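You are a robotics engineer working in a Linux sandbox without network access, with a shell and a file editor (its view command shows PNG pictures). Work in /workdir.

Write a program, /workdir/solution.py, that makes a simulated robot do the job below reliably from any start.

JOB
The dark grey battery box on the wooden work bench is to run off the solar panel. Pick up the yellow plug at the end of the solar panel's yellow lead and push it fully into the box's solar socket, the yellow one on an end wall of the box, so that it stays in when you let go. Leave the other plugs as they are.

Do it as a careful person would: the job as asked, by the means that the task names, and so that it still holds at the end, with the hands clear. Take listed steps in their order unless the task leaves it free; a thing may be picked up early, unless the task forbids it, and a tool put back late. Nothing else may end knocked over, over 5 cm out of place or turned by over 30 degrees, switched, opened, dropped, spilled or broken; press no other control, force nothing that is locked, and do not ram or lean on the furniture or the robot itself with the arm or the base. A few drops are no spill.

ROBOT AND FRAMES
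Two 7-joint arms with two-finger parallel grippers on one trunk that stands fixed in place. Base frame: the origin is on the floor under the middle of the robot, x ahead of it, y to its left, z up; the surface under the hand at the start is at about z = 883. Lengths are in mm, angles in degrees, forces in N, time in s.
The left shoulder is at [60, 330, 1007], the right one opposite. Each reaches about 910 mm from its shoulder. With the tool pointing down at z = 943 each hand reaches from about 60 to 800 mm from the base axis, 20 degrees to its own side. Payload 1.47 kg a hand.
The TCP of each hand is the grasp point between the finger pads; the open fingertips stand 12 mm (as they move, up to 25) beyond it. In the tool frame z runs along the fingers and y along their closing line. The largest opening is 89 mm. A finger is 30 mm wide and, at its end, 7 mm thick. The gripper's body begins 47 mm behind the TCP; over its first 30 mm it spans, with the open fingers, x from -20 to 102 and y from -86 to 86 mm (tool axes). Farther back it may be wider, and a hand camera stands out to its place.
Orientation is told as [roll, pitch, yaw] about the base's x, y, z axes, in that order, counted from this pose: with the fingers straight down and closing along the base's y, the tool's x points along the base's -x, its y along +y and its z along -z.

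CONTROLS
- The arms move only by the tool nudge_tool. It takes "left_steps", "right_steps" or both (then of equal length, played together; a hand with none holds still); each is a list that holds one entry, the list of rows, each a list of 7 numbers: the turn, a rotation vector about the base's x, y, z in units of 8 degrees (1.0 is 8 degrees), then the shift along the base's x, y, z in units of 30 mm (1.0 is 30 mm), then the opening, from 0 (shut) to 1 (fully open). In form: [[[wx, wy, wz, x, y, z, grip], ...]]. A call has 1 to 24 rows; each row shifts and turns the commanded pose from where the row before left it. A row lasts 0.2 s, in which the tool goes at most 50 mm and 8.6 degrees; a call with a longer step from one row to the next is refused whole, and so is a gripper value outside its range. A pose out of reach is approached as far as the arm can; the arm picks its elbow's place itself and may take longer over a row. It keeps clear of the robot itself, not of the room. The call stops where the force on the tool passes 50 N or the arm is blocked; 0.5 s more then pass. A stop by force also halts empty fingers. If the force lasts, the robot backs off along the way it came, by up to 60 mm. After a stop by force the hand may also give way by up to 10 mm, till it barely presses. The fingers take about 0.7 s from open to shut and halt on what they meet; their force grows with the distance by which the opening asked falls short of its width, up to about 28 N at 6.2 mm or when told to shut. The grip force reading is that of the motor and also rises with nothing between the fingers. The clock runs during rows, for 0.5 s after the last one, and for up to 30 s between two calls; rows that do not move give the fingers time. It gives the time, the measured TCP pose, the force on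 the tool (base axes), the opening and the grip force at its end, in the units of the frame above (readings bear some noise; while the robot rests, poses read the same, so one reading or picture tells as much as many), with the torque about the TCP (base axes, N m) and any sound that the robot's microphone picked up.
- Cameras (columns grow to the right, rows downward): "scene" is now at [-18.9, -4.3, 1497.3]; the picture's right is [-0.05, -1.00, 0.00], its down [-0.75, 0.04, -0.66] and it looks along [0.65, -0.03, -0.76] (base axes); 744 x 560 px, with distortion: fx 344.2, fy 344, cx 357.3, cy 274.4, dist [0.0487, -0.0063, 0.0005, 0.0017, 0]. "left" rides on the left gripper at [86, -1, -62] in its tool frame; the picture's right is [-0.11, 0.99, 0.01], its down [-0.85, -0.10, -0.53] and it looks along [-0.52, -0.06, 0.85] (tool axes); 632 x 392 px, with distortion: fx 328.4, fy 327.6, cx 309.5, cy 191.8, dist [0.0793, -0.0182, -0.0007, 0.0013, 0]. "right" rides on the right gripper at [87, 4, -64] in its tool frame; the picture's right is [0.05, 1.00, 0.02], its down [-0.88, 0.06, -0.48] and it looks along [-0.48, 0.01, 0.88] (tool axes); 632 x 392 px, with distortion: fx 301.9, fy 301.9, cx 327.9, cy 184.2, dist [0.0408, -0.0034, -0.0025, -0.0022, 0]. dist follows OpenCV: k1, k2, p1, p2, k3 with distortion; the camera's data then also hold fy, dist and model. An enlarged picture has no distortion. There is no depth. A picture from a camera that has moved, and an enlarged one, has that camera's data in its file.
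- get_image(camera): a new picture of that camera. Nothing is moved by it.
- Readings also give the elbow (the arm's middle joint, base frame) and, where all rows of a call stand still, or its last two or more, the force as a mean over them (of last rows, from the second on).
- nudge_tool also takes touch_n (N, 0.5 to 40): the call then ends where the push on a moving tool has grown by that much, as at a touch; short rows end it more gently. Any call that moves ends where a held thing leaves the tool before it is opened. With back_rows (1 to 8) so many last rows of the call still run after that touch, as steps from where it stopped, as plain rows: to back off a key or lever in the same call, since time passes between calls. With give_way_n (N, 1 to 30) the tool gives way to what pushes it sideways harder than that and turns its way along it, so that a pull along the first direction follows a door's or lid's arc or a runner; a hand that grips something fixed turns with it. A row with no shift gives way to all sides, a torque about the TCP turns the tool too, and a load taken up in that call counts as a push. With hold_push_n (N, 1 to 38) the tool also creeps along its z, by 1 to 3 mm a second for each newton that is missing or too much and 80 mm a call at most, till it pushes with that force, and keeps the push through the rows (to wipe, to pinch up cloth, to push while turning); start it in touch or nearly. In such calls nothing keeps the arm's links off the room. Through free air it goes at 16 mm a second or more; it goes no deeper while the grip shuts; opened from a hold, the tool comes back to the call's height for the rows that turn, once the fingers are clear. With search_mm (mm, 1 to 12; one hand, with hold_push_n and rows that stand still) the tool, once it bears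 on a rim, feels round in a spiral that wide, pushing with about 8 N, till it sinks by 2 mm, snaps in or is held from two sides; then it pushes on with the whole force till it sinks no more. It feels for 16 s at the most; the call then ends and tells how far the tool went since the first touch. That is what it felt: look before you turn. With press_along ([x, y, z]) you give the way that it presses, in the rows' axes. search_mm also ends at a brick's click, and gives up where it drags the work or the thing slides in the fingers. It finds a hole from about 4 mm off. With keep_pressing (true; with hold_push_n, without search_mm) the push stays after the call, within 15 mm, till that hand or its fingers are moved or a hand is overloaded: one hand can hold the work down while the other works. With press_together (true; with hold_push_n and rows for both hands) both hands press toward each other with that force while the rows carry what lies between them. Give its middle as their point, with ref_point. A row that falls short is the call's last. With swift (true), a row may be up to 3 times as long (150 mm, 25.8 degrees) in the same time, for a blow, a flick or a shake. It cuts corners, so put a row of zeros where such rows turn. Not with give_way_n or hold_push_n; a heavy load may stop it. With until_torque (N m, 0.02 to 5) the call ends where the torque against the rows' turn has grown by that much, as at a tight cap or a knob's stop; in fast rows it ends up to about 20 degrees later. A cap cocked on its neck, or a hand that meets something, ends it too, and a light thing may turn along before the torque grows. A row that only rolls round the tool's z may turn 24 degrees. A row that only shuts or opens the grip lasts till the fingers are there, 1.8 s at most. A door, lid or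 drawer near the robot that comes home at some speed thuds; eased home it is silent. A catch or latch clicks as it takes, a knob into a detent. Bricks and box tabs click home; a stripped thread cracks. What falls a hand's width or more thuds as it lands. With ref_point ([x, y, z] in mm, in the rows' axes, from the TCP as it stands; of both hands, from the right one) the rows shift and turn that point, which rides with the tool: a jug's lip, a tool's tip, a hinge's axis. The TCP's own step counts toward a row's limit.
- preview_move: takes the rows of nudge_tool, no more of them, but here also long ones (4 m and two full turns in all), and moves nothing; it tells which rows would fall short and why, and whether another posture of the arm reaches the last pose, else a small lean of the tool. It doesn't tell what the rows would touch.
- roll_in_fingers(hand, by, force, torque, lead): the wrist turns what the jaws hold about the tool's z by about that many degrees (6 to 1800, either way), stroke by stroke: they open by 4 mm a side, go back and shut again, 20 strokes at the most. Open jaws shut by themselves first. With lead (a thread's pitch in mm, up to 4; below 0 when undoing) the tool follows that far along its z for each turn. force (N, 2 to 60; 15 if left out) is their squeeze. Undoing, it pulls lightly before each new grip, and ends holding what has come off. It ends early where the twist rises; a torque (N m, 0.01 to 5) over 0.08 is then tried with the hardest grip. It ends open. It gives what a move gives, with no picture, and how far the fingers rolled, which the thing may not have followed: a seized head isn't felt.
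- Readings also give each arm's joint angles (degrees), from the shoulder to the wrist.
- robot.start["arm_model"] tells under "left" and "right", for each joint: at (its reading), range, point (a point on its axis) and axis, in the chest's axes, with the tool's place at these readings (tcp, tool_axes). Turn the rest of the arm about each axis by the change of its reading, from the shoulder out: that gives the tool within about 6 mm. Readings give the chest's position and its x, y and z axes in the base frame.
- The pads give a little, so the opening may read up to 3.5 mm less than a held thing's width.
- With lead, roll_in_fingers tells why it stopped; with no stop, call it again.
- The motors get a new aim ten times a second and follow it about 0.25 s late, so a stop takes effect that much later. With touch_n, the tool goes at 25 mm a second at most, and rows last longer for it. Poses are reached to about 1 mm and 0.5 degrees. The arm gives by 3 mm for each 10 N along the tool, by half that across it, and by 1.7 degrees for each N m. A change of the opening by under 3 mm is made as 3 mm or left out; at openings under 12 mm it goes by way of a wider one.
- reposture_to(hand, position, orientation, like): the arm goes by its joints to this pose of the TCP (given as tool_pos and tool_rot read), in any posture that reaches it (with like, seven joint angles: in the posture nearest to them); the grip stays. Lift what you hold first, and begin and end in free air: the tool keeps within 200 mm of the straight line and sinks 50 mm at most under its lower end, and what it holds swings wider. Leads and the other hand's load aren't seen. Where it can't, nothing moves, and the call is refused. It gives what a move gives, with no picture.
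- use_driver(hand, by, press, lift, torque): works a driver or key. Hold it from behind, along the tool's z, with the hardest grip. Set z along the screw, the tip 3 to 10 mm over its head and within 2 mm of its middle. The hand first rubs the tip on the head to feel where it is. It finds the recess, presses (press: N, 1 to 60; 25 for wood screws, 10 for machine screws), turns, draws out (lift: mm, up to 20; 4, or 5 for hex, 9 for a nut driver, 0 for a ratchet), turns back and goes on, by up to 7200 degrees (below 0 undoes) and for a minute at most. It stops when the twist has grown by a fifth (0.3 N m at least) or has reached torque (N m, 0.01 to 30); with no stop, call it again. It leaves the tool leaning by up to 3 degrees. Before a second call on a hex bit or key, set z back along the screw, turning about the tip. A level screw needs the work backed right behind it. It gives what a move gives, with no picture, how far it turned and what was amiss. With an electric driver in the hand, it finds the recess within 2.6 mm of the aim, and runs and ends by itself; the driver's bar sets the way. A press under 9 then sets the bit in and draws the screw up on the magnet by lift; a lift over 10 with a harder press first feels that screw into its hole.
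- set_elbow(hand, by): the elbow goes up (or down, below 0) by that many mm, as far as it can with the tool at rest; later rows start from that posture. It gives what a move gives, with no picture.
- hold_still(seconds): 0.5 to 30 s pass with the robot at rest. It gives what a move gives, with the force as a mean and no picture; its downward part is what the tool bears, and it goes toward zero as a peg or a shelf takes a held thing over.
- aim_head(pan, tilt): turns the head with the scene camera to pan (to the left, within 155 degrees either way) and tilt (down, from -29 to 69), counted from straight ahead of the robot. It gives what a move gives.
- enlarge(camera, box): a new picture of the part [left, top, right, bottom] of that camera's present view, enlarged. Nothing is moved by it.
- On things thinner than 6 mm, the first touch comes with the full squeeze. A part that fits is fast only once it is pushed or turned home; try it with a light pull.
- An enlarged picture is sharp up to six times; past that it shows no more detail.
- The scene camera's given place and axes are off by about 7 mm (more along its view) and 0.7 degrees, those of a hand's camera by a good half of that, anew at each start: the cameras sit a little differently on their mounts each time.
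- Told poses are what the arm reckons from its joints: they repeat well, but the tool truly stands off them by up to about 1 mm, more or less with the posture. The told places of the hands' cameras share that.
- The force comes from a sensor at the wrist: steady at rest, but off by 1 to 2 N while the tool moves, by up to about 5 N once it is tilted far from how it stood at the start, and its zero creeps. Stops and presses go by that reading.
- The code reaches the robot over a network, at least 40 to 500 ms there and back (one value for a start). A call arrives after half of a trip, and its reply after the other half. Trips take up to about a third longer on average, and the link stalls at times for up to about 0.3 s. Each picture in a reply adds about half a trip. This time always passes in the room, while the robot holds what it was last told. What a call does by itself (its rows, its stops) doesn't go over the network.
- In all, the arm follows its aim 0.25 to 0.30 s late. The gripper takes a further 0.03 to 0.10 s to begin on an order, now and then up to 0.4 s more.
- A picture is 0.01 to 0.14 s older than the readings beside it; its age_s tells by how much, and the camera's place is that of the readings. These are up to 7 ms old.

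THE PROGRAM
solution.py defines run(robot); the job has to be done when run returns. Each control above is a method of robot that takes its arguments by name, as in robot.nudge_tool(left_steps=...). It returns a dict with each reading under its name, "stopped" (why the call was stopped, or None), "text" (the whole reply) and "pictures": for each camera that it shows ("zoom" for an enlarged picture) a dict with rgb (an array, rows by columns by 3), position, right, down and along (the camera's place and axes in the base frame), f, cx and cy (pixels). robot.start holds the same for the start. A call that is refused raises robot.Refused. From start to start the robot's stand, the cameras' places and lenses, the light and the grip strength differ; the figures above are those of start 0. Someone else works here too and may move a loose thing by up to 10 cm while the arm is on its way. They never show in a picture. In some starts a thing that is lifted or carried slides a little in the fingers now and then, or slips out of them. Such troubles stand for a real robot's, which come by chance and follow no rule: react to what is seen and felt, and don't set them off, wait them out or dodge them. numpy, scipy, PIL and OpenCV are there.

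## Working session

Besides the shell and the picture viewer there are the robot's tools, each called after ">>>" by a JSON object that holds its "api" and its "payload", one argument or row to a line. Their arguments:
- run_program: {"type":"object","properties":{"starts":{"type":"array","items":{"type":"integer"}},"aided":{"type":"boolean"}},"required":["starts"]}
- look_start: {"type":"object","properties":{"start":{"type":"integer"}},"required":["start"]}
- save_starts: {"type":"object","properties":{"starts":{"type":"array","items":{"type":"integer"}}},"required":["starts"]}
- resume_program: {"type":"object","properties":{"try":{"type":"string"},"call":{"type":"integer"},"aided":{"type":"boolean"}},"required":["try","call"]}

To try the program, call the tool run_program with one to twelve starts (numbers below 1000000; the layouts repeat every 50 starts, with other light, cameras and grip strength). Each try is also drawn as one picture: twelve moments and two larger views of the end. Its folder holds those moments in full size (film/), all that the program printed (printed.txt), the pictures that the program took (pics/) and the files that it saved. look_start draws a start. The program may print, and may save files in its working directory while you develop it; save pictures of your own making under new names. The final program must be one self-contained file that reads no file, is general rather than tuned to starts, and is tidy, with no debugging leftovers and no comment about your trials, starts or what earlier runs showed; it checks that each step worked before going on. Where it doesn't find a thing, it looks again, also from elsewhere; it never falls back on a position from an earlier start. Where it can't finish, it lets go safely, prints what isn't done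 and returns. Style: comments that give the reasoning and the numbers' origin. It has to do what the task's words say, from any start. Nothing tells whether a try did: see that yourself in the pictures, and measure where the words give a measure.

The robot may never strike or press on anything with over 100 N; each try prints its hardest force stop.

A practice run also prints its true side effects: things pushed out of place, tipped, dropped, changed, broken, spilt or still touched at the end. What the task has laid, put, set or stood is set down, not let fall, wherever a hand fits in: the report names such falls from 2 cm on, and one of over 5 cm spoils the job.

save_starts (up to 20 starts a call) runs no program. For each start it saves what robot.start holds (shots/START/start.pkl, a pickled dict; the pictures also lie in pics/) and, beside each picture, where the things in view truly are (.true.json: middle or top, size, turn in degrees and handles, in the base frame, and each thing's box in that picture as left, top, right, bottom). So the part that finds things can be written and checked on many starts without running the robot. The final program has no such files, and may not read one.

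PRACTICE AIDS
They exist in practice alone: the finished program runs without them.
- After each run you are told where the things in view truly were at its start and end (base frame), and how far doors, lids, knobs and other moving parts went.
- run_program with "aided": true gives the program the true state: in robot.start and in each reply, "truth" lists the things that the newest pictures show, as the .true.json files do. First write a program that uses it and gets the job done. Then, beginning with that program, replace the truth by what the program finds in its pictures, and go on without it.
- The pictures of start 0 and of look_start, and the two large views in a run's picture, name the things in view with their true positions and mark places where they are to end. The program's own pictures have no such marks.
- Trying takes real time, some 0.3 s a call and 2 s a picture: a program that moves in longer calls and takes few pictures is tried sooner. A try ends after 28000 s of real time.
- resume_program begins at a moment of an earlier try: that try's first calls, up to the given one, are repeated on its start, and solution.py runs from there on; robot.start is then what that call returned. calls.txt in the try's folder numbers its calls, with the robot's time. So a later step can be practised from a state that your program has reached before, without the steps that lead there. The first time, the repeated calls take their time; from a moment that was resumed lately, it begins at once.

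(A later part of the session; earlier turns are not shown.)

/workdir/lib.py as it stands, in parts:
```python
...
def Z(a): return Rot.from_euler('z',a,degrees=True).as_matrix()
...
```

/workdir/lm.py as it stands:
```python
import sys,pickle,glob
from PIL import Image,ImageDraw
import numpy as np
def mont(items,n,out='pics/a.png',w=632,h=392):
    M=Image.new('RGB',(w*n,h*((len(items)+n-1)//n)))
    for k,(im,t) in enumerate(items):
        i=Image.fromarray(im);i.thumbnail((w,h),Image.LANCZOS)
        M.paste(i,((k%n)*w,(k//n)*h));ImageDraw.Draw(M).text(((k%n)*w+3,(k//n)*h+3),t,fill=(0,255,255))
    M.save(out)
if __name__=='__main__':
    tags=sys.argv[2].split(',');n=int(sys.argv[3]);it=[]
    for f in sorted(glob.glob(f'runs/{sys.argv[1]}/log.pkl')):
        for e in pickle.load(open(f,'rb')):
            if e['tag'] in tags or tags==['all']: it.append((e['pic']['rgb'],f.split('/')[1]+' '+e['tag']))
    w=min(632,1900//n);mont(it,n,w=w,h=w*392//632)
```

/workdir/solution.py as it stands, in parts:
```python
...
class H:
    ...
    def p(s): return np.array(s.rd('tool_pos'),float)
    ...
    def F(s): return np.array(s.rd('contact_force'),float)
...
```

View /workdir/runs/012_start1/film.png

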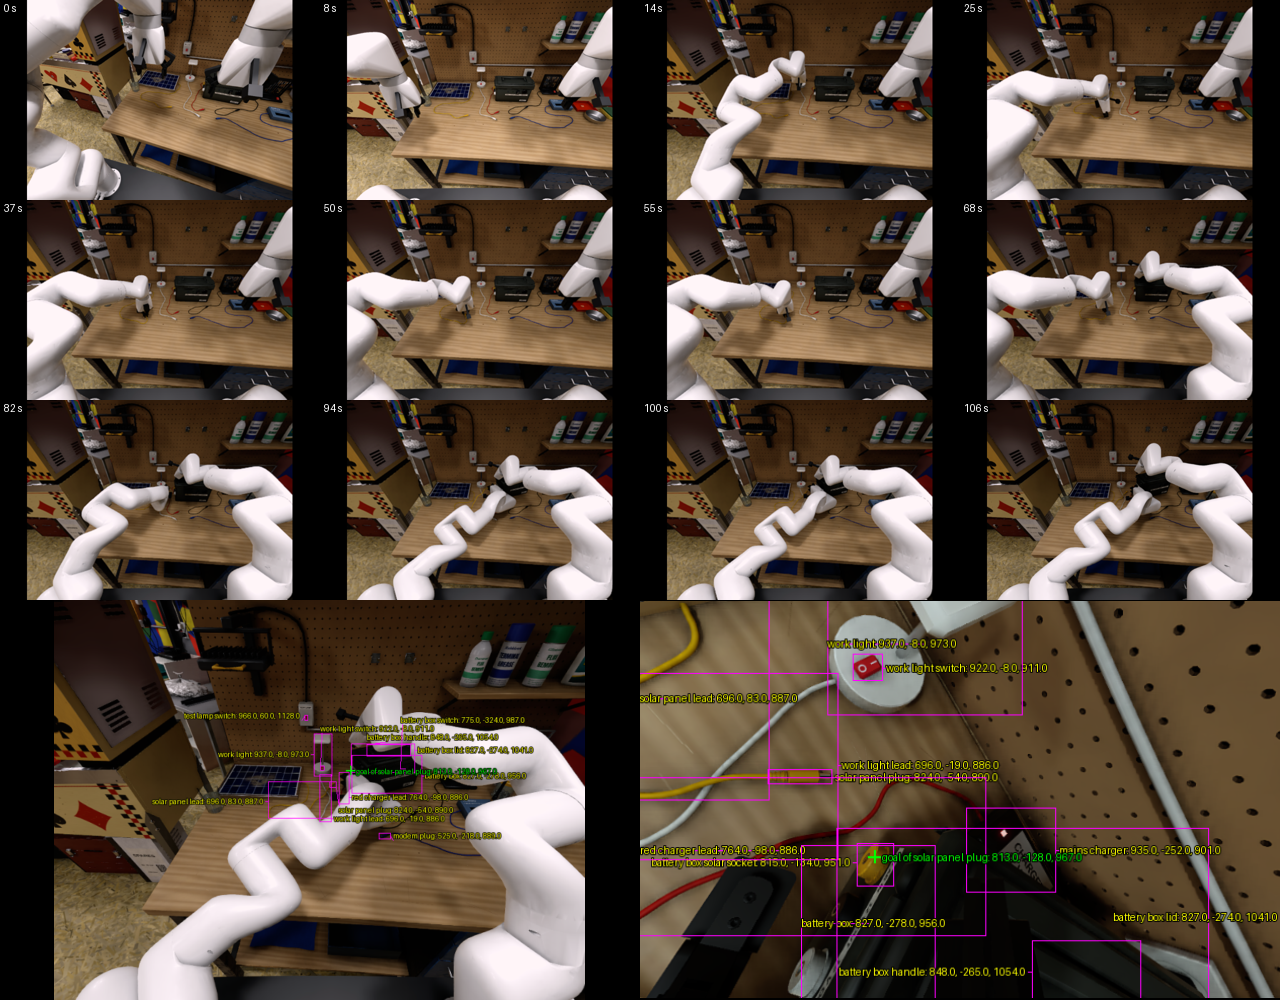

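```bash
cd /workdir && python - <<'E'
from lm import *
it=[]
for s,tags in((3,'plug_high plug_low grasp held'),(4,'ring_near pair entered released'),(5,'ring_near entered pushed2 released'),(6,'ring_near entered pushed2 released'),(1,'sock_obl sock_obl2 ring_plug pair_far')):
    for e in pickle.load(open(f'runs/012_start{s}/log.pkl','rb')):
        if e['tag'] in tags.split(): it.append((e['pic']['rgb'],f'{s} '+e['tag']))
mont(it,4,w=475,h=295)
E
cat runs/012_start5/calls.txt | cut -c1-150 | sed -n '42,58p'; sed -n '/pair_far/,/pushed /p' runs/012_start4/printed.txt | cut -c1-160
```

```text
42 54.9 s nudge_tool
43 55.2 s enlarge
44 55.6 s enlarge
45 56.0 s enlarge
46 57.4 s nudge_tool
47 57.6 s enlarge
48 58.0 s enlarge
49 60.2 s nudge_tool
50 60.5 s enlarge
51 63.0 s nudge_tool
52 63.3 s enlarge
53 64.9 s nudge_tool
54 65.1 s enlarge
55 66.3 s nudge_tool
56 67.3 s nudge_tool
57 69.0 s nudge_tool
58 70.6 s nudge_tool
   pair_far plug [761. -51. 953.] True in hand [-5.5  0.6 23.8] [-1.7  7.3] rel sock [ 1.4 43.   1. ] 179.0 89 sock [763. -94. 952.] 4.0
 l 79.5 [737.2, -61.0, 954.9] [80.4, -2.0, -92.8] F [-1.4, -0.3, -3.5] o 10.6 27.9 q [35, 41, 0, 85, -123, 40, -130] ez 1192  
   ring_near plug [760. -68. 952.] True in hand [-5.8  0.8 23.3] [-0.7  8. ] rel sock [-0.8 26.1  0. ] -175.0 90 sock [763. -94. 952.] 4.0
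   pair plug [760. -68. 952.] True in hand [-5.8  0.8 23.3] [-0.7  8. ] rel sock [-0.8 26.1  0. ] -175.0 90 sock [763. -94. 952.] 4.0
 l 83.0 [737.5, -64.4, 954.3] [80.3, -2.0, -92.8] F [-1.5, 0.2, -3.6] o 10.6 27.9 q [36, 41, 0, 84, -123, 40, -131] ez 1191 stopped in row 6 (left hand): the fo
   entered plug [761. -71. 952.] True in hand [-5.4  1.6 23.9] [-0.6  8. ] rel sock [ 0.  23.1  0. ] -175.0 90 sock [763. -94. 952.] 4.0
 l 86.4 [742.2, -65.4, 953.9] [80.5, -1.5, -91.3] F [-7.4, 17.7, -2.1] o 10.6 28.2 q [36, 43, 0, 82, -120, 41, -133] ez 1185  
 r 86.4 [760.1, -117.6, 1079.0] [40.2, 28.2, -109.4] F [-2.6, -3.0, 28.5] o 0.0 23.0 q [20, 21, -4, 92, -12, 19, -32] ez 1260  
   pushed plug [765. -71. 952.] True in hand [-5.   1.8 22.9] [0.9 8.3] rel sock [ 4.  22.8  0. ] -173.0 91 sock [763. -94. 952.] 4.0
```

View /workdir/pics/a.png

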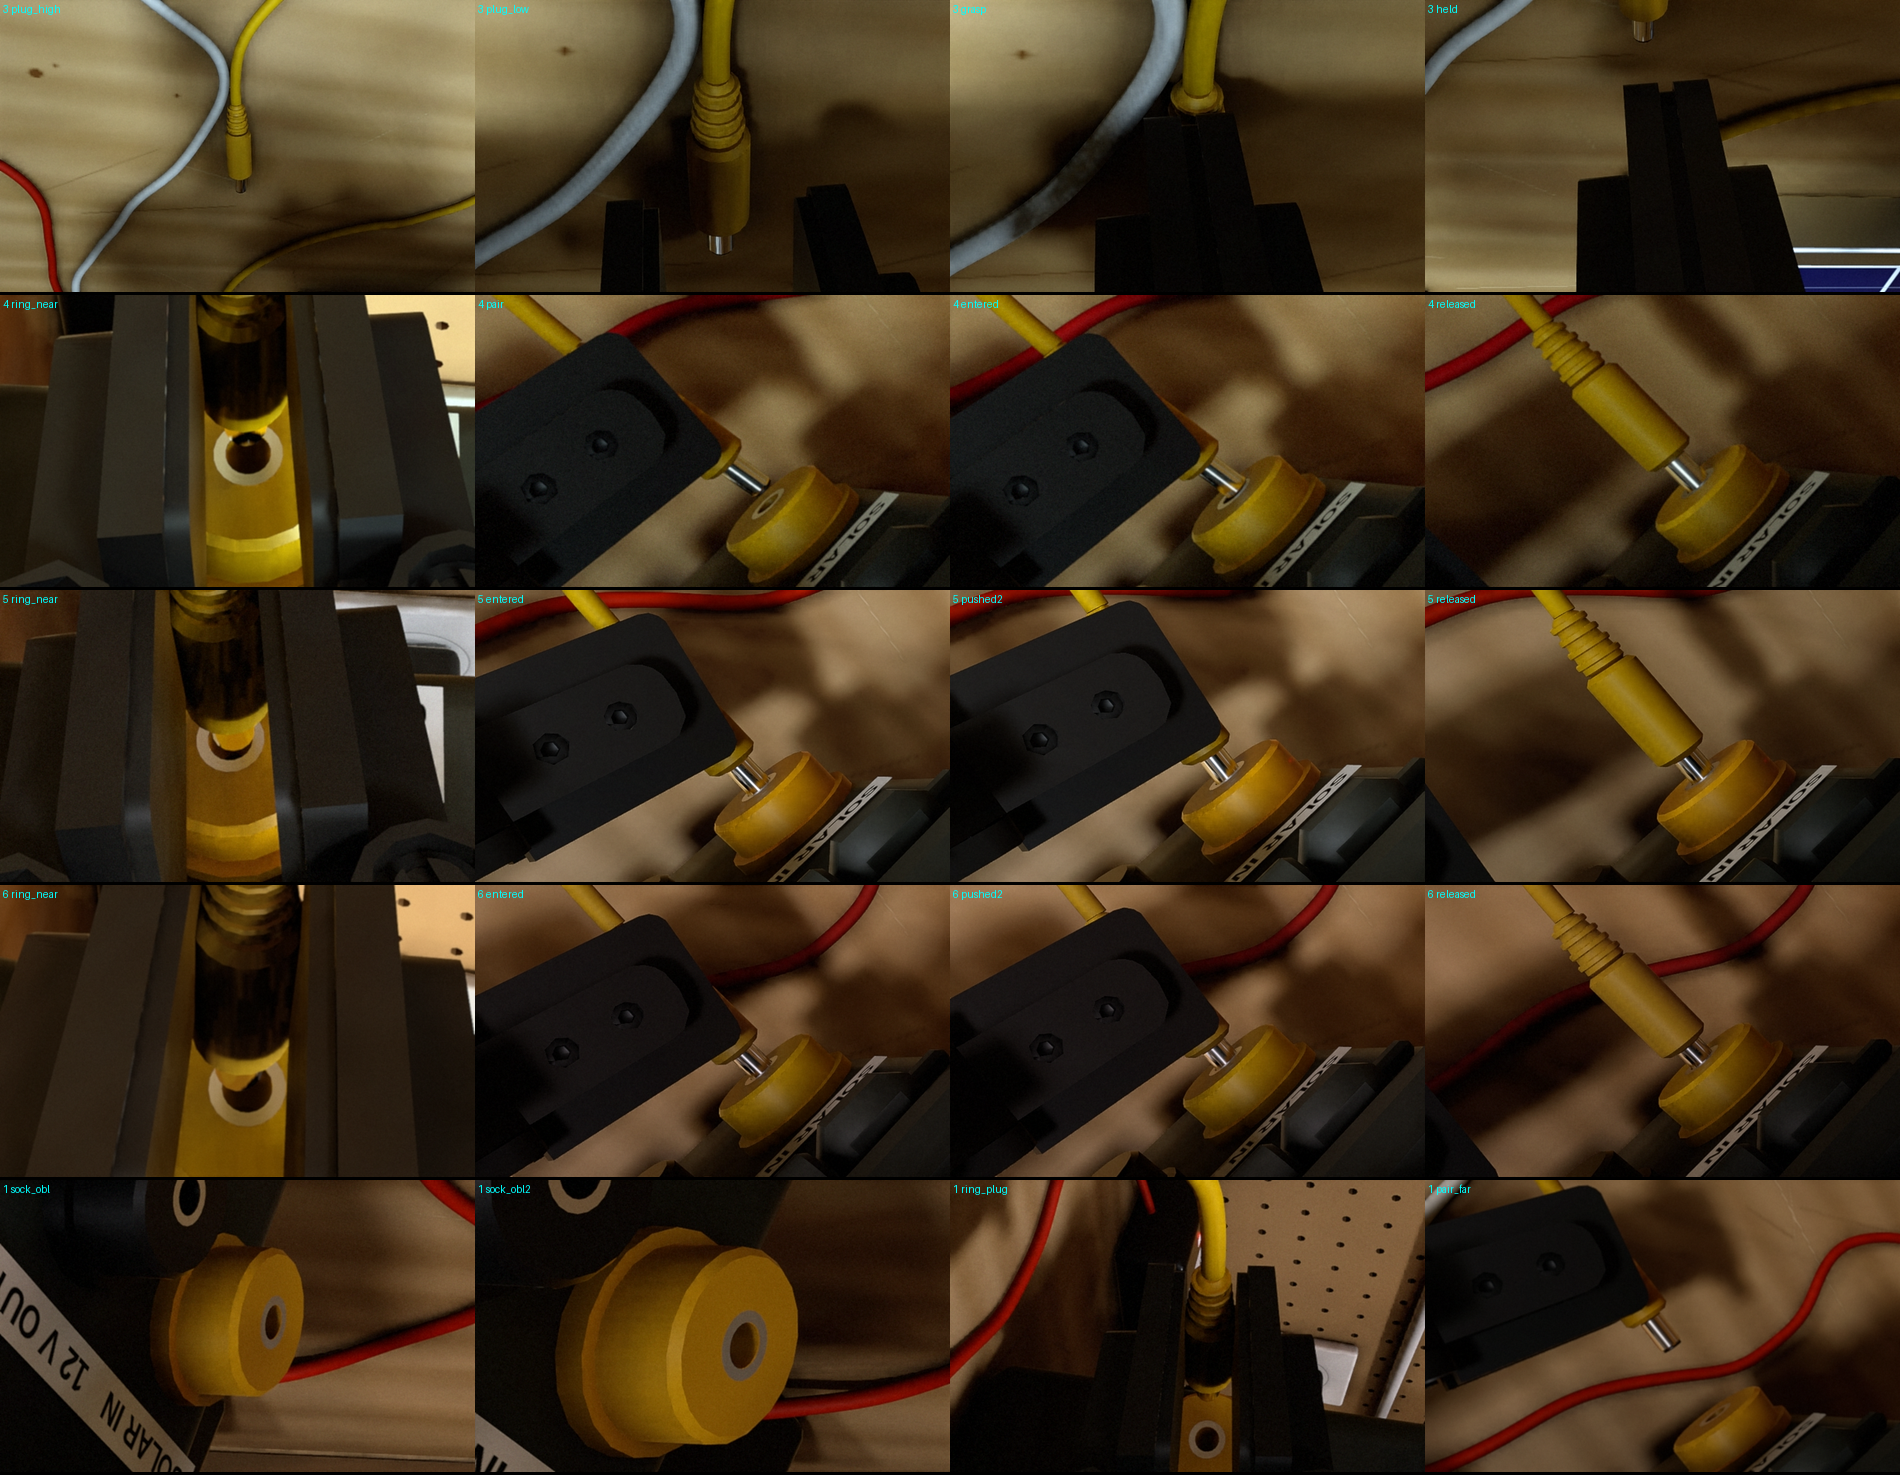

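```bash
cd /workdir && cat > ex.py <<'E'
class X:
    def __init__(s,r,by): s.r=r;s.B=Z(by);s.l=None;s.g=0
    def mv(s,d,n=1,w=(0,0,0),txt=False,**k):
        d=s.B@np.array(d,float)/30/n;w=s.B@np.array(w,float)/8/n
        s.l=l=s.r.nudge_tool(left_steps=[[[*w.tolist(),*d.tolist(),s.g]]*n],**k)
        T={t['name']:t for t in l['truth']};p=T.get('solar panel plug',{});q=T.get('battery box solar socket',{})
        s.F=s.B.T@l['left_contact_force'];s.p=s.B.T@l['left_tool_pos']
        print(l['t'],np.round(s.p,1),l['left_tool_rot'],'F',np.round(s.F,1),'T',l['left_ft_torque'],'RF',l['right_contact_force'],p.get('centre'),p.get('yaw'),q.get('centre'),q.get('yaw'),(l['stopped'] or '')[:30],l.get('heard',''))
        if txt: print(l['text'][:500])
        return l
E
cat > e1.py <<'E'
def run(robot):
    x=X(robot,-2);x.mv([0,0,0],2)
    for i in range(16):
        l=x.mv([x.F[0]*.25-1,-2,x.F[2]*.15])
        if l.get('heard') or x.F[1]>38: break
    x.mv([0,0,0],2)
    robot.get_image(camera='right')
    x.mv([0,0,0],2)
E
cat lib.py ex.py e1.py > solution.py
```

```text
(no output)
```

>>> {"api": "resume_program", "payload": {
  "try": "012_start5",
  "call": 50,
  "aided": true
}}

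```text
start 5: the program ran to its end; ended at 81 s after 20 calls; force stops 0; side effects: battery box lid is still touched; solar panel plug is still touched; picture: runs/013_start5/film.png
truly, at the start (base frame, mm): solar panel plug middle [499.0, 32.0, 880.0], turned -52.0 degrees; battery box solar socket middle [715.0, -187.0, 943.0], turned -2.0 degrees; work light plug middle [442.0, -177.0, 880.0], turned 158.0 degrees; modem plug middle [451.0, -272.0, 880.0], turned -2.0 degrees; red charger plug middle [539.0, -163.0, 880.0], turned -153.0 degrees; battery box switch middle [608.0, -349.0, 978.0], turned to -13.0 degrees (shut -13.0, open 13.0); battery box lid middle [675.0, -322.0, 1032.0], turned to -0.0 degrees (shut 0.0, open 112.0); fan plug middle [487.0, -402.0, 880.0], turned 151.0 degrees; solar panel lead middle [515.0, 80.0, 877.0]; battery box handle middle [697.0, -321.0, 1045.0], turned to -0.0 degrees (shut 0.0, open 90.0); test lamp head middle [758.0, 187.0, 1341.0], turned to -0.0 degrees (shut 0.0, open 75.0); work light lead middle [609.0, -83.0, 877.0]; battery box middle [673.0, -325.0, 948.0], turned -92.0 degrees; water glass middle [555.0, 332.0, 925.0], turned -73.0 degrees
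truly, at the end (base frame, mm): solar panel plug middle [716.0, -167.0, 943.0], turned 180.0 degrees; battery box solar socket middle [716.0, -187.0, 943.0], turned -2.0 degrees; red charger lead middle [700.0, -141.0, 878.0]; battery box middle [673.0, -325.0, 948.0], turned -92.0 degrees; battery box handle middle [697.0, -321.0, 1045.0], turned to -0.0 degrees (shut 0.0, open 90.0); battery box lid middle [675.0, -322.0, 1032.0], turned to -0.0 degrees (shut 0.0, open 112.0); work light lead middle [609.0, -83.0, 877.0]; red charger plug middle [539.0, -163.0, 880.0], turned -153.0 degrees; work light switch middle [838.0, -75.0, 903.0], turned to -13.0 degrees (shut -13.0, open 13.0); work light middle [853.0, -75.0, 964.0], turned -92.0 degrees; solar panel lead middle [622.0, 8.0, 888.0]; battery box switch middle [608.0, -349.0, 978.0], turned to -13.0 degrees (shut -13.0, open 13.0); mains charger middle [850.0, -326.0, 893.0], turned -92.0 degrees; work light plug middle [442.0, -177.0, 880.0], turned 158.0 degrees; test lamp switch middle [880.0, -6.0, 1119.0], turned to -13.0 degrees (shut -13.0, open 13.0); modem plug middle [451.0, -272.0, 880.0], turned -2.0 degrees
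truly, parts that move: battery box switch turns from -13 (shut) to 13 (open) degrees: -13 at the start, -13 to -13 on the way, -13 at the end; battery box lid turns from 0 (shut) to 112 (open) degrees: -0 at the start, -0 to -0 on the way, -0 at the end; battery box handle turns from 0 (shut) to 90 (open) degrees: -0 at the start, -0 to -0 on the way, -0 at the end; test lamp head turns from 0 (shut) to 75 (open) degrees: -0 at the start, -0 to -0 on the way, -0 at the end; work light switch turns from -13 (shut) to 13 (open) degrees: -13 at the start, -13 to -13 on the way, -13 at the end; test lamp switch turns from -13 (shut) to 13 (open) degrees: -13 at the start, -13 to -13 on the way, -13 at the end
 0.5] T [0.06, -0.06, 0.52] RF [-8.3, -1.7, 28.4] [717.0, -161.0, 943.0] 177.0 [716.0, -187.0, 943.0] -2.0  
66.9 [ 699.9 -125.9  946.8] [80.3, -1.9, -103.9] F [0.3 6.1 0.1] T [0.11, -0.02, 0.6] RF [-8.1, -1.8, 28.2] [716.0, -161.0, 943.0] 176.0 [716.0, -187.0, 943.0] -2.0  
67.9 [ 699.4 -126.4  946.8] [80.3, -1.8, -103.8] F [0.7 7.4 0.1] T [0.11, -0.03, 0.6] RF [-8.1, -1.8, 28.3] [716.0, -162.0, 943.0] 177.0 [716.0, -187.0, 943.0] -2.0  
68.9 [ 699.2 -127.1  946.7] [80.4, -1.8, -103.6] F [-1.2 10.4  1.2] T [0.07, -0.04, 0.59] RF [-7.9, -2.1, 28.3] [716.0, -162.0, 943.0] 178.0 [716.0, -187.0, 943.0] -2.0  
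69.9 [ 699.  -127.4  946.8] [80.4, -1.7, -103.5] F [ 0.  11.1  0.5] T [0.1, -0.02, 0.65] RF [-7.9, -1.9, 28.4] [716.0, -162.0, 943.0] 178.0 [716.0, -187.0, 943.0] -2.0  
71.0 [ 698.8 -127.9  946.8] [80.4, -1.7, -103.3] F [-0.7 13.3  0.8] T [0.11, -0.01, 0.69] RF [-8.0, -1.9, 28.2] [716.0, -163.0, 943.0] 178.0 [716.0, -187.0, 943.0] -2.0  
72.0 [ 698.8 -128.   946.8] [80.4, -1.6, -103.1] F [ 0.6 14.3  0.5] T [0.1, -0.04, 0.68] RF [-8.2, -2.0, 28.4] [716.0, -163.0, 943.0] 178.0 [716.0, -187.0, 943.0] -2.0  
73.0 [ 698.6 -128.3  946.7] [80.4, -1.6, -102.9] F [ 0.6 16.3  0.7] T [0.11, -0.03, 0.74] RF [-8.2, -2.2, 28.4] [716.0, -163.0, 943.0] 179.0 [716.0, -187.0, 943.0] -2.0  
74.0 [ 698.6 -129.   946.6] [80.4, -1.5, -102.7] F [ 0.7 18.   0.8] T [0.11, -0.05, 0.77] RF [-8.0, -2.2, 28.4] [716.0, -163.0, 943.0] -180.0 [716.0, -187.0, 943.0] -2.0  
75.0 [ 698.6 -129.9  946.7] [80.5, -1.5, -102.6] F [ 1.8 18.3  0.4] T [0.11, -0.08, 0.79] RF [-8.3, -2.3, 28.5] [716.0, -164.0, 943.0] 180.0 [716.0, -187.0, 943.0] -2.0  
76.0 [ 698.7 -132.2  946.3] [80.5, -1.5, -102.6] F [ 2.1 17.9  0.5] T [0.13, -0.03, 0.78] RF [-8.2, -2.1, 28.4] [716.0, -165.0, 943.0] -180.0 [716.0, -187.0, 943.0] -2.0  
77.0 [ 698.7 -132.3  946.3] [80.4, -1.4, -102.5] F [ 2.5 20.  -0.4] T [0.13, -0.06, 0.76] RF [-8.2, -2.2, 28.5] [716.0, -165.0, 943.0] -180.0 [716.0, -187.0, 943.0] -2.0  
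78.0 [ 698.6 -134.3  946.4] [80.4, -1.3, -102.5] F [ 2.5 19.9 -0.6] T [0.13, -0.07, 0.81] RF [-8.1, -2.2, 28.4] [716.0, -167.0, 943.0] 180.0 [716.0, -187.0, 943.0] -2.0  snap
79.2 [ 698.6 -134.4  946.4] [80.4, -1.4, -102.5] F [ 2.7 20.  -0.6] T [0.12, -0.07, 0.77] RF [-8.2, -2.3, 28.4] [716.0, -167.0, 943.0] 180.0 [716.0, -187.0, 943.0] -2.0  
80.8 [ 698.6 -134.5  946.4] [80.4, -1.4, -102.5] F [ 2.6 19.9 -0.4] T [0.13, -0.05, 0.76] RF [-8.3, -2.2, 28.3] [716.0, -167.0, 943.0] 180.0 [716.0, -187.0, 943.0] -2.0
```

```bash
cd /workdir && head -6 runs/013_start5/printed.txt; cat > e1.py <<'E'
def run(robot):
    x=X(robot,-2);x.mv([0,0,0],2)
    n=x.B[:,1]
    x.mv([0,0,0],4,hold_push_n=12,press_along=(-n).tolist(),give_way_n=2,txt=True)
    x.mv([0,0,0],4,hold_push_n=20,press_along=(-n).tolist(),give_way_n=2)
    x.mv([0,0,0],4,hold_push_n=26,press_along=(-n).tolist(),give_way_n=2)
    x.mv([0,0,0],4,hold_push_n=1,press_along=(-n).tolist(),give_way_n=2)
    x.mv([0,0,0],8,hold_push_n=1,press_along=(-n).tolist(),give_way_n=2)
E
cat lib.py ex.py e1.py > solution.py
```

```text
61.9 [ 700.5 -123.9  946.6] [80.3, -2.2, -104.9] F [-0.2 -2.7  0.3] T [0.06, -0.03, 0.38] RF [-9.7, -1.7, 28.5] [717.0, -160.0, 943.0] 177.0 [716.0, -187.0, 943.0] -2.0  
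62.9 [ 700.2 -124.   946.7] [80.2, -2.1, -104.6] F [ 0.9 -0.5 -0.7] T [0.09, -0.05, 0.49] RF [-9.8, -1.6, 28.6] [717.0, -160.0, 943.0] 176.0 [716.0, -187.0, 943.0] -2.0  
63.9 [ 700.1 -124.4  946.7] [80.3, -2.1, -104.5] F [-0.8  2.4  0.5] T [0.05, -0.04, 0.45] RF [-9.5, -1.6, 28.3] [717.0, -160.0, 943.0] 177.0 [716.0, -187.0, 943.0] -2.0  
64.9 [ 700.1 -124.5  946.7] [80.3, -2.0, -104.3] F [0.4 3.3 0.4] T [0.07, -0.03, 0.49] RF [-9.7, -2.0, 28.6] [717.0, -160.0, 943.0] 177.0 [716.0, -187.0, 943.0] -2.0  
65.9 [ 700.  -125.   946.7] [80.4, -2.0, -104.2] F [0.4 4.8 0.5] T [0.06, -0.06, 0.52] RF [-8.3, -1.7, 28.4] [717.0, -161.0, 943.0] 177.0 [716.0, -187.0, 943.0] -2.0  
66.9 [ 699.9 -125.9  946.8] [80.3, -1.9, -103.9] F [0.3 6.1 0.1] T [0.11, -0.02, 0.6] RF [-8.1, -1.8, 28.2] [716.0, -161.0, 943.0] 176.0 [716.0, -187.0, 943.0] -2.0  
```

>>> {"api": "resume_program", "payload": {
  "try": "012_start5",
  "call": 50,
  "aided": true
}}

```text
start 5: the program ran to its end; ended at 71 s after 6 calls; force stops 0; side effects: battery box lid is still touched; solar panel plug is still touched; picture: runs/014_start5/film.png
truly, at the start (base frame, mm): solar panel plug middle [499.0, 32.0, 880.0], turned -52.0 degrees; battery box solar socket middle [715.0, -187.0, 943.0], turned -2.0 degrees; work light plug middle [442.0, -177.0, 880.0], turned 158.0 degrees; modem plug middle [451.0, -272.0, 880.0], turned -2.0 degrees; red charger plug middle [539.0, -163.0, 880.0], turned -153.0 degrees; battery box switch middle [608.0, -349.0, 978.0], turned to -13.0 degrees (shut -13.0, open 13.0); battery box lid middle [675.0, -322.0, 1032.0], turned to -0.0 degrees (shut 0.0, open 112.0); fan plug middle [487.0, -402.0, 880.0], turned 151.0 degrees; solar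 panel lead middle [515.0, 80.0, 877.0]; battery box handle middle [697.0, -321.0, 1045.0], turned to -0.0 degrees (shut 0.0, open 90.0); test lamp head middle [758.0, 187.0, 1341.0], turned to -0.0 degrees (shut 0.0, open 75.0); work light lead middle [609.0, -83.0, 877.0]; battery box middle [673.0, -325.0, 948.0], turned -92.0 degrees; water glass middle [555.0, 332.0, 925.0], turned -73.0 degrees
truly, at the end (base frame, mm): solar panel plug middle [716.0, -162.0, 943.0], turned 178.0 degrees; battery box solar socket middle [716.0, -187.0, 943.0], turned -2.0 degrees; red charger lead middle [700.0, -141.0, 878.0]; battery box handle middle [697.0, -321.0, 1045.0], turned to -0.0 degrees (shut 0.0, open 90.0); battery box middle [673.0, -325.0, 948.0], turned -92.0 degrees; battery box lid middle [675.0, -322.0, 1032.0], turned to -0.0 degrees (shut 0.0, open 112.0); work light lead middle [609.0, -83.0, 877.0]; work light switch middle [838.0, -75.0, 903.0], turned to -13.0 degrees (shut -13.0, open 13.0); red charger plug middle [539.0, -163.0, 880.0], turned -153.0 degrees; work light middle [853.0, -75.0, 964.0], turned -92.0 degrees; solar panel lead middle [622.0, 8.0, 888.0]; battery box switch middle [608.0, -349.0, 978.0], turned to -13.0 degrees (shut -13.0, open 13.0); mains charger middle [850.0, -326.0, 893.0], turned -92.0 degrees; work light plug middle [442.0, -177.0, 880.0], turned 158.0 degrees; test lamp switch middle [880.0, -6.0, 1119.0], turned to -13.0 degrees (shut -13.0, open 13.0); modem plug middle [451.0, -272.0, 880.0], turned -2.0 degrees
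truly, parts that move: battery box switch turns from -13 (shut) to 13 (open) degrees: -13 at the start, -13 to -13 on the way, -13 at the end; battery box lid turns from 0 (shut) to 112 (open) degrees: -0 at the start, -0 to -0 on the way, -0 at the end; battery box handle turns from 0 (shut) to 90 (open) degrees: -0 at the start, -0 to -0 on the way, -0 at the end; test lamp head turns from 0 (shut) to 75 (open) degrees: -0 at the start, -0 to -0 on the way, -0 at the end; work light switch turns from -13 (shut) to 13 (open) degrees: -13 at the start, -13 to -13 on the way, -13 at the end; test lamp switch turns from -13 (shut) to 13 (open) degrees: -13 at the start, -13 to -13 on the way, -13 at the end
61.8 [ 700.7 -124.1  946.7] [80.3, -2.2, -104.9] F [-0.4 -2.7  0.2] T [0.05, -0.06, 0.38] RF [-9.7, -1.6, 28.5] [717.0, -160.0, 943.0] 177.0 [716.0, -187.0, 943.0] -2.0  
63.5 [ 703.  -125.9  946. ] [80.2, -1.8, -103.8] F [-2.1  9.9  0. ] T [0.09, -0.05, 0.52] RF [-9.5, -1.8, 28.5] [719.0, -161.0, 943.0] 176.0 [716.0, -187.0, 943.0] -2.0  
t: 63.5
left_tool_pos: [698.2, -150.4, 946.0]
left_tool_rot: [80.2, -1.8, -103.8]
left_contact_force: [-1.8, 10.0, 0.0]
left_mean force: [-3.24, 7.78, 0.83]
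left_ft_torque: [0.09, -0.05, 0.52]
left_opening: 10.8
left_finger_force: 28.2
left_joint angles: [47.6, 45.1, -8.8, 79.9, -126.3, 32.3, -125.3]
left_elbow: [230.8, 155.2, 1177.0]
right_tool_pos: [710.5, -205.5, 1070.1]
right_tool_rot: [40.3, 28.0, -109.6]
right_contact_force: [-9.5, -1.8, 28.5]
right_mean force: [-9.5, -1.89, 28.41]
right_s
65.1 [ 703.  -126.3  946.1] [80.3, -1.6, -103.1] F [-4.  17.8  0.8] T [0.1, -0.03, 0.62] RF [-9.4, -1.9, 28.4] [719.0, -161.0, 943.0] 175.0 [716.0, -187.0, 943.0] -2.0  
66.7 [ 702.8 -127.   946.1] [80.3, -1.3, -102.4] F [-4.2 23.7  0.4] T [0.15, -0.02, 0.79] RF [-7.9, -2.1, 28.2] [719.0, -161.0, 943.0] 175.0 [716.0, -187.0, 943.0] -2.0  
68.3 [ 699.8 -127.4  946.8] [80.2, -1.9, -104.0] F [ 1.8  4.4 -0.9] T [0.1, -0.05, 0.52] RF [-8.4, -1.8, 28.5] [716.0, -162.0, 943.0] 178.0 [716.0, -187.0, 943.0] -2.0  
70.7 [ 700.1 -127.2  946.8] [80.1, -1.9, -104.4] F [ 1.7  0.3 -1. ] T [0.11, -0.02, 0.46] RF [-8.2, -1.6, 28.4] [716.0, -162.0, 943.0] 178.0 [716.0, -187.0, 943.0] -2.0
```

```bash
cd /workdir && cat > e1.py <<'E'
import io,contextlib
def run(robot):
    x=X(robot,-2);x.mv([0,0,0],2);F0=x.F.copy();p0=x.p.copy()
    out=[]
    for dx,dz in [(d,0) for d in(-5,-4,-3,-2,-1,0,1,2,3,4)]+[(-1,d) for d in(-3,-2,-1,1,2,3)]:
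      with contextlib.redirect_stdout(io.StringIO()):
        t=p0+[dx,-1,dz]
        for i in range(4):
            x.mv(t-x.p)
            if abs(t-x.p)[[0,2]].max()<.4: break
        a=x.p-p0
        x.mv([-3,-12,0],8,touch_n=6);l=x.mv([0,0,0],2)
        out.append((np.round(a,1),np.round(x.p-p0,1),np.round(x.F-F0,1)))
        x.mv([0,p0[1]-x.p[1]+2,0])
      print(*out[-1])
E
cat lib.py ex.py e1.py > solution.py
```

```text
(no output)
```

>>> {"api": "resume_program", "payload": {
  "try": "012_start5",
  "call": 48,
  "aided": true
}}

```text
start 5: the program ran to its end; ended at 170 s after 88 calls; force stops 0; side effects: battery box lid is still touched; solar panel plug is still touched; picture: runs/015_start5/film.png
truly, at the start (base frame, mm): solar panel plug middle [499.0, 32.0, 880.0], turned -52.0 degrees; battery box solar socket middle [715.0, -187.0, 943.0], turned -2.0 degrees; work light plug middle [442.0, -177.0, 880.0], turned 158.0 degrees; modem plug middle [451.0, -272.0, 880.0], turned -2.0 degrees; red charger plug middle [539.0, -163.0, 880.0], turned -153.0 degrees; battery box switch middle [608.0, -349.0, 978.0], turned to -13.0 degrees (shut -13.0, open 13.0); battery box lid middle [675.0, -322.0, 1032.0], turned to -0.0 degrees (shut 0.0, open 112.0); fan plug middle [487.0, -402.0, 880.0], turned 151.0 degrees; solar panel lead middle [515.0, 80.0, 877.0]; battery box handle middle [697.0, -321.0, 1045.0], turned to -0.0 degrees (shut 0.0, open 90.0); test lamp head middle [758.0, 187.0, 1341.0], turned to -0.0 degrees (shut 0.0, open 75.0); work light lead middle [609.0, -83.0, 877.0]; battery box middle [673.0, -325.0, 948.0], turned -92.0 degrees; water glass middle [555.0, 332.0, 925.0], turned -73.0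 degrees
truly, at the end (base frame, mm): solar panel plug middle [716.0, -153.0, 946.0], turned -178.0 degrees; battery box solar socket middle [717.0, -187.0, 943.0], turned -2.0 degrees; red charger lead middle [700.0, -141.0, 878.0]; battery box handle middle [698.0, -321.0, 1045.0], turned to -0.0 degrees (shut 0.0, open 90.0); work light lead middle [609.0, -83.0, 877.0]; battery box lid middle [676.0, -321.0, 1032.0], turned to -0.0 degrees (shut 0.0, open 112.0); battery box middle [674.0, -325.0, 948.0], turned -92.0 degrees; work light switch middle [838.0, -75.0, 903.0], turned to -13.0 degrees (shut -13.0, open 13.0); work light middle [853.0, -75.0, 964.0], turned -92.0 degrees; red charger plug middle [539.0, -163.0, 880.0], turned -153.0 degrees; solar panel lead middle [618.0, 9.0, 888.0]; battery box switch middle [609.0, -348.0, 978.0], turned to -13.0 degrees (shut -13.0, open 13.0); mains charger middle [850.0, -326.0, 893.0], turned -92.0 degrees; work light plug middle [442.0, -177.0, 880.0], turned 158.0 degrees; test lamp switch middle [880.0, -6.0, 1119.0], turned to -13.0 degrees (shut -13.0, open 13.0); modem plug middle [451.0, -272.0, 880.0], turned -2.0 degrees
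truly, parts that move: battery box switch turns from -13 (shut) to 13 (open) degrees: -13 at the start, -13 to -13 on the way, -13 at the end; battery box lid turns from 0 (shut) to 112 (open) degrees: -0 at the start, -0 to -0 on the way, -0 at the end; battery box handle turns from 0 (shut) to 90 (open) degrees: -0 at the start, -0 to -0 on the way, -0 at the end; test lamp head turns from 0 (shut) to 75 (open) degrees: -0 at the start, -0 to -0 on the way, -0 at the end; work light switch turns from -13 (shut) to 13 (open) degrees: -13 at the start, -13 to -13 on the way, -13 at the end; test lamp switch turns from -13 (shut) to 13 (open) degrees: -13 at the start, -13 to -13 on the way, -13 at the end
59.3 [ 700.2 -119.2  946.9] [80.2, -2.1, -104.9] F [-0.9 -1.9 -0.3] T [0.08, -0.01, 0.32] RF [-10.0, -1.6, 28.5] [717.0, -155.0, 943.0] 178.0 [716.0, -187.0, 943.0] -2.0  
[-4.7 -1.   0. ] [-6.1 -3.2 -0.4] [-0.1 -0.2  0. ]
[-4.1 -1.3 -0.1] [-4.8 -3.2  0.1] [ 0.2 -0.1 -0.1]
[-3.4 -0.1 -0.5] [-4.1 -3.  -0.3] [ 0.3  0.  -0.2]
[-2.1 -1.8 -0.1] [-2.4 -3.3  0. ] [ 0.2 -0.3  0. ]
[-0.3 -1.   0.2] [-0.5 -5.7 -0.3] [ 2.6 -1.  -0.8]
[ 0.2 -0.6  0. ] [-1.3 -3.2 -0.2] [-0.5 -0.2  0.3]
[ 0.8 -1.2 -0.4] [ 1.1 -3.3 -0.2] [ 0.  -0.3  0.1]
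[ 2.1 -0.6  0. ] [ 1.7 -3.3  0.4] [ 0.1 -0.3  0.4]
[ 3.1 -0.9  0.4] [ 2.6 -3.3  0.1] [0.3 0.  0. ]
[ 3.8 -1.2  0.3] [ 3.3 -3.6  0.6] [0.1 0.1 0.1]
[-1.3 -0.7 -2.6] [-1.8 -3.3 -2.3] [ 0.3 -0.3  0.3]
[-1.2 -2.  -2. ] [-0.5 -5.7 -0.6] [ 2.8 -0.3  2.2]
[-1.4 -0.8 -1.2] [-0.9 -5.8 -0.3] [ 2.4 -0.8  0.3]
[-1.4 -0.8  1.2] [-1.8 -5.6  0.1] [ 2.2 -1.  -2.2]
[-0.7 -0.9  2.3] [-1.4 -3.3  1.9] [0.3 0.1 0.1]
[-1.  -1.7  3.4] [-1.3 -3.3  3.4] [0.2 0.2 0.4]
```

```bash
cd /workdir && cat > e1.py <<'E'
import io,contextlib
def run(robot):
    x=X(robot,-2);x.mv([0,0,0],2);F0=x.F.copy();p0=x.p.copy();n=x.B[:,1]
    for dx,dz in [(2.5,0),(-3,0),(0,2.5),(-1.5,-2.5),(0,0)]:
      with contextlib.redirect_stdout(io.StringIO()):
        t=p0+[dx,-2,dz]
        for i in range(4):
            x.mv(t-x.p)
            if abs(t-x.p)[[0,2]].max()<.4: break
      print('from',np.round(x.p-p0,1))
      l=x.mv([0,0,0],4,hold_push_n=8,press_along=(-n).tolist(),search_mm=4)
      print(np.round(x.p-p0,1),l['text'][l['text'].index('head pan'):][:400])
      with contextlib.redirect_stdout(io.StringIO()):
        x.mv([x.F[0]*.3,8,0],2)
        x.mv([0,p0[1]-x.p[1]+2,0])
E
cat lib.py ex.py e1.py > solution.py
```

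```text
(no output)
```

>>> {"api": "resume_program", "payload": {
  "try": "012_start5",
  "call": 48,
  "aided": true
}}

```text
start 5: the program ran to its end; ended at 153 s after 24 calls; force stops 0; side effects: battery box lid is still touched; solar panel plug was not pressed home; picture: runs/016_start5/film.png
truly, at the start (base frame, mm): solar panel plug middle [499.0, 32.0, 880.0], turned -52.0 degrees; battery box solar socket middle [715.0, -187.0, 943.0], turned -2.0 degrees; work light plug middle [442.0, -177.0, 880.0], turned 158.0 degrees; modem plug middle [451.0, -272.0, 880.0], turned -2.0 degrees; red charger plug middle [539.0, -163.0, 880.0], turned -153.0 degrees; battery box switch middle [608.0, -349.0, 978.0], turned to -13.0 degrees (shut -13.0, open 13.0); battery box lid middle [675.0, -322.0, 1032.0], turned to -0.0 degrees (shut 0.0, open 112.0); fan plug middle [487.0, -402.0, 880.0], turned 151.0 degrees; solar panel lead middle [515.0, 80.0, 877.0]; battery box handle middle [697.0, -321.0, 1045.0], turned to -0.0 degrees (shut 0.0, open 90.0); test lamp head middle [758.0, 187.0, 1341.0], turned to -0.0 degrees (shut 0.0, open 75.0); work light lead middle [609.0, -83.0, 877.0]; battery box middle [673.0, -325.0, 948.0], turned -92.0 degrees; water glass middle [555.0, 332.0, 925.0], turned -73.0 degrees
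truly, at the end (base frame, mm): solar panel plug middle [777.0, -110.0, 881.0], turned -112.0 degrees; battery box solar socket middle [720.0, -189.0, 943.0], turned -2.0 degrees; red charger lead middle [701.0, -141.0, 878.0]; battery box handle middle [699.0, -324.0, 1045.0], turned to -0.0 degrees (shut 0.0, open 90.0); work light lead middle [609.0, -83.0, 877.0]; battery box lid middle [677.0, -324.0, 1032.0], turned to -0.0 degrees (shut 0.0, open 112.0); battery box middle [675.0, -327.0, 948.0], turned -92.0 degrees; red charger plug middle [539.0, -163.0, 880.0], turned -154.0 degrees; work light switch middle [838.0, -75.0, 903.0], turned to -13.0 degrees (shut -13.0, open 13.0); work light middle [853.0, -75.0, 964.0], turned -92.0 degrees; solar panel lead middle [619.0, 7.0, 878.0]; battery box switch middle [610.0, -350.0, 978.0], turned to -13.0 degrees (shut -13.0, open 13.0); mains charger middle [850.0, -326.0, 893.0], turned -92.0 degrees; work light plug middle [442.0, -177.0, 880.0], turned 158.0 degrees; test lamp switch middle [880.0, -6.0, 1119.0], turned to -13.0 degrees (shut -13.0, open 13.0); modem plug middle [451.0, -272.0, 880.0], turned -2.0 degrees
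truly, parts that move: battery box switch turns from -13 (shut) to 13 (open) degrees: -13 at the start, -13 to -13 on the way, -13 at the end; battery box lid turns from 0 (shut) to 112 (open) degrees: -0 at the start, -0 to -0 on the way, -0 at the end; battery box handle turns from 0 (shut) to 90 (open) degrees: -0 at the start, -0 to -0 on the way, -0 at the end; test lamp head turns from 0 (shut) to 75 (open) degrees: -0 at the start, -0 to -0 on the way, -0 at the end; work light switch turns from -13 (shut) to 13 (open) degrees: -13 at the start, -13 to -13 on the way, -13 at the end; test lamp switch turns from -13 (shut) to 13 (open) degrees: -13 at the start, -13 to -13 on the way, -13 at the end
59.3 [ 700.4 -119.4  947. ] [80.2, -2.1, -104.9] F [-0.9 -1.9 -0.3] T [0.08, -0.01, 0.32] RF [-10.0, -1.6, 28.5] [717.0, -155.0, 943.0] 178.0 [716.0, -187.0, 943.0] -2.0  
from [ 2.2 -1.4  0. ]
77.9 [ 700.3 -129.3  947.2] [78.5, -2.7, -102.6] F [ 2.6  3.5 -1.6] T [0.13, -0.01, 0.48] RF [-7.9, -1.7, 28.5] [716.0, -163.0, 943.0] 179.0 [716.0, -187.0, 943.0] -2.0  
[-0.1 -9.9  0.2] head pan, tilt: [0.0, 42.1]
from [-2.7 -0.6 -0.3]
90.5 [ 693.2 -131.6  951.6] [77.1, -3.2, -103.3] F [-0.8 -2.1 -0.4] T [0.08, -0.05, 0.33] RF [-7.7, -1.8, 28.5] [777.0, -110.0, 881.0] -112.0 [716.0, -187.0, 943.0] -2.0 stopped in row 4 (left hand):  thud
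[ -7.2 -12.2   4.6] head pan, tilt: [0.0, 42.1]
heard: thud
stopped in row 4 (left hand): the held thing left the tool; the commanded pose is now the measured one
from [-0.1 -1.4  2.5]
113.2 [ 699.2 -139.5  952.2] [79.2, -0.9, -99.3] F [2.3 5.9 3.7] T [0.04, -0.12, 0.55] RF [-4.1, -3.1, 28.7] [777.0, -110.0, 881.0] -112.0 [718.0, -188.0, 943.0] -2.0  
[ -1.2 -20.1   5.2] head pan, tilt: [0.0, 42.1]
from [-1.7 -1.5 -2.1]
129.1 [ 691.9 -139.4  948.3] [82.8, -0.6, -99.3] F [8.  4.7 3.5] T [-0.01, -0.15, 0.57] RF [-4.3, -3.2, 29.6] [777.0, -110.0, 881.0] -112.0 [718.0, -189.0, 943.0] -2.0  
[ -8.5 -20.    1.3] head pan, tilt: [0.0, 42.1]
from [-0.  -2.7 -0.4]
150.9 [ 696.6 -140.1  950.7] [80.1, -0.5, -99.4] F [ 1.1  5.4 -0.2] T [0.18, 0.06, 0.46] RF [-1.3, -3.6, 29.4] [777.0, -110.0, 881.0] -112.0 [720.0, -189.0, 943.0] -2.0  
[ -3.8 -20.6   3.7] head pan, tilt: [0.0, 42.1]
```

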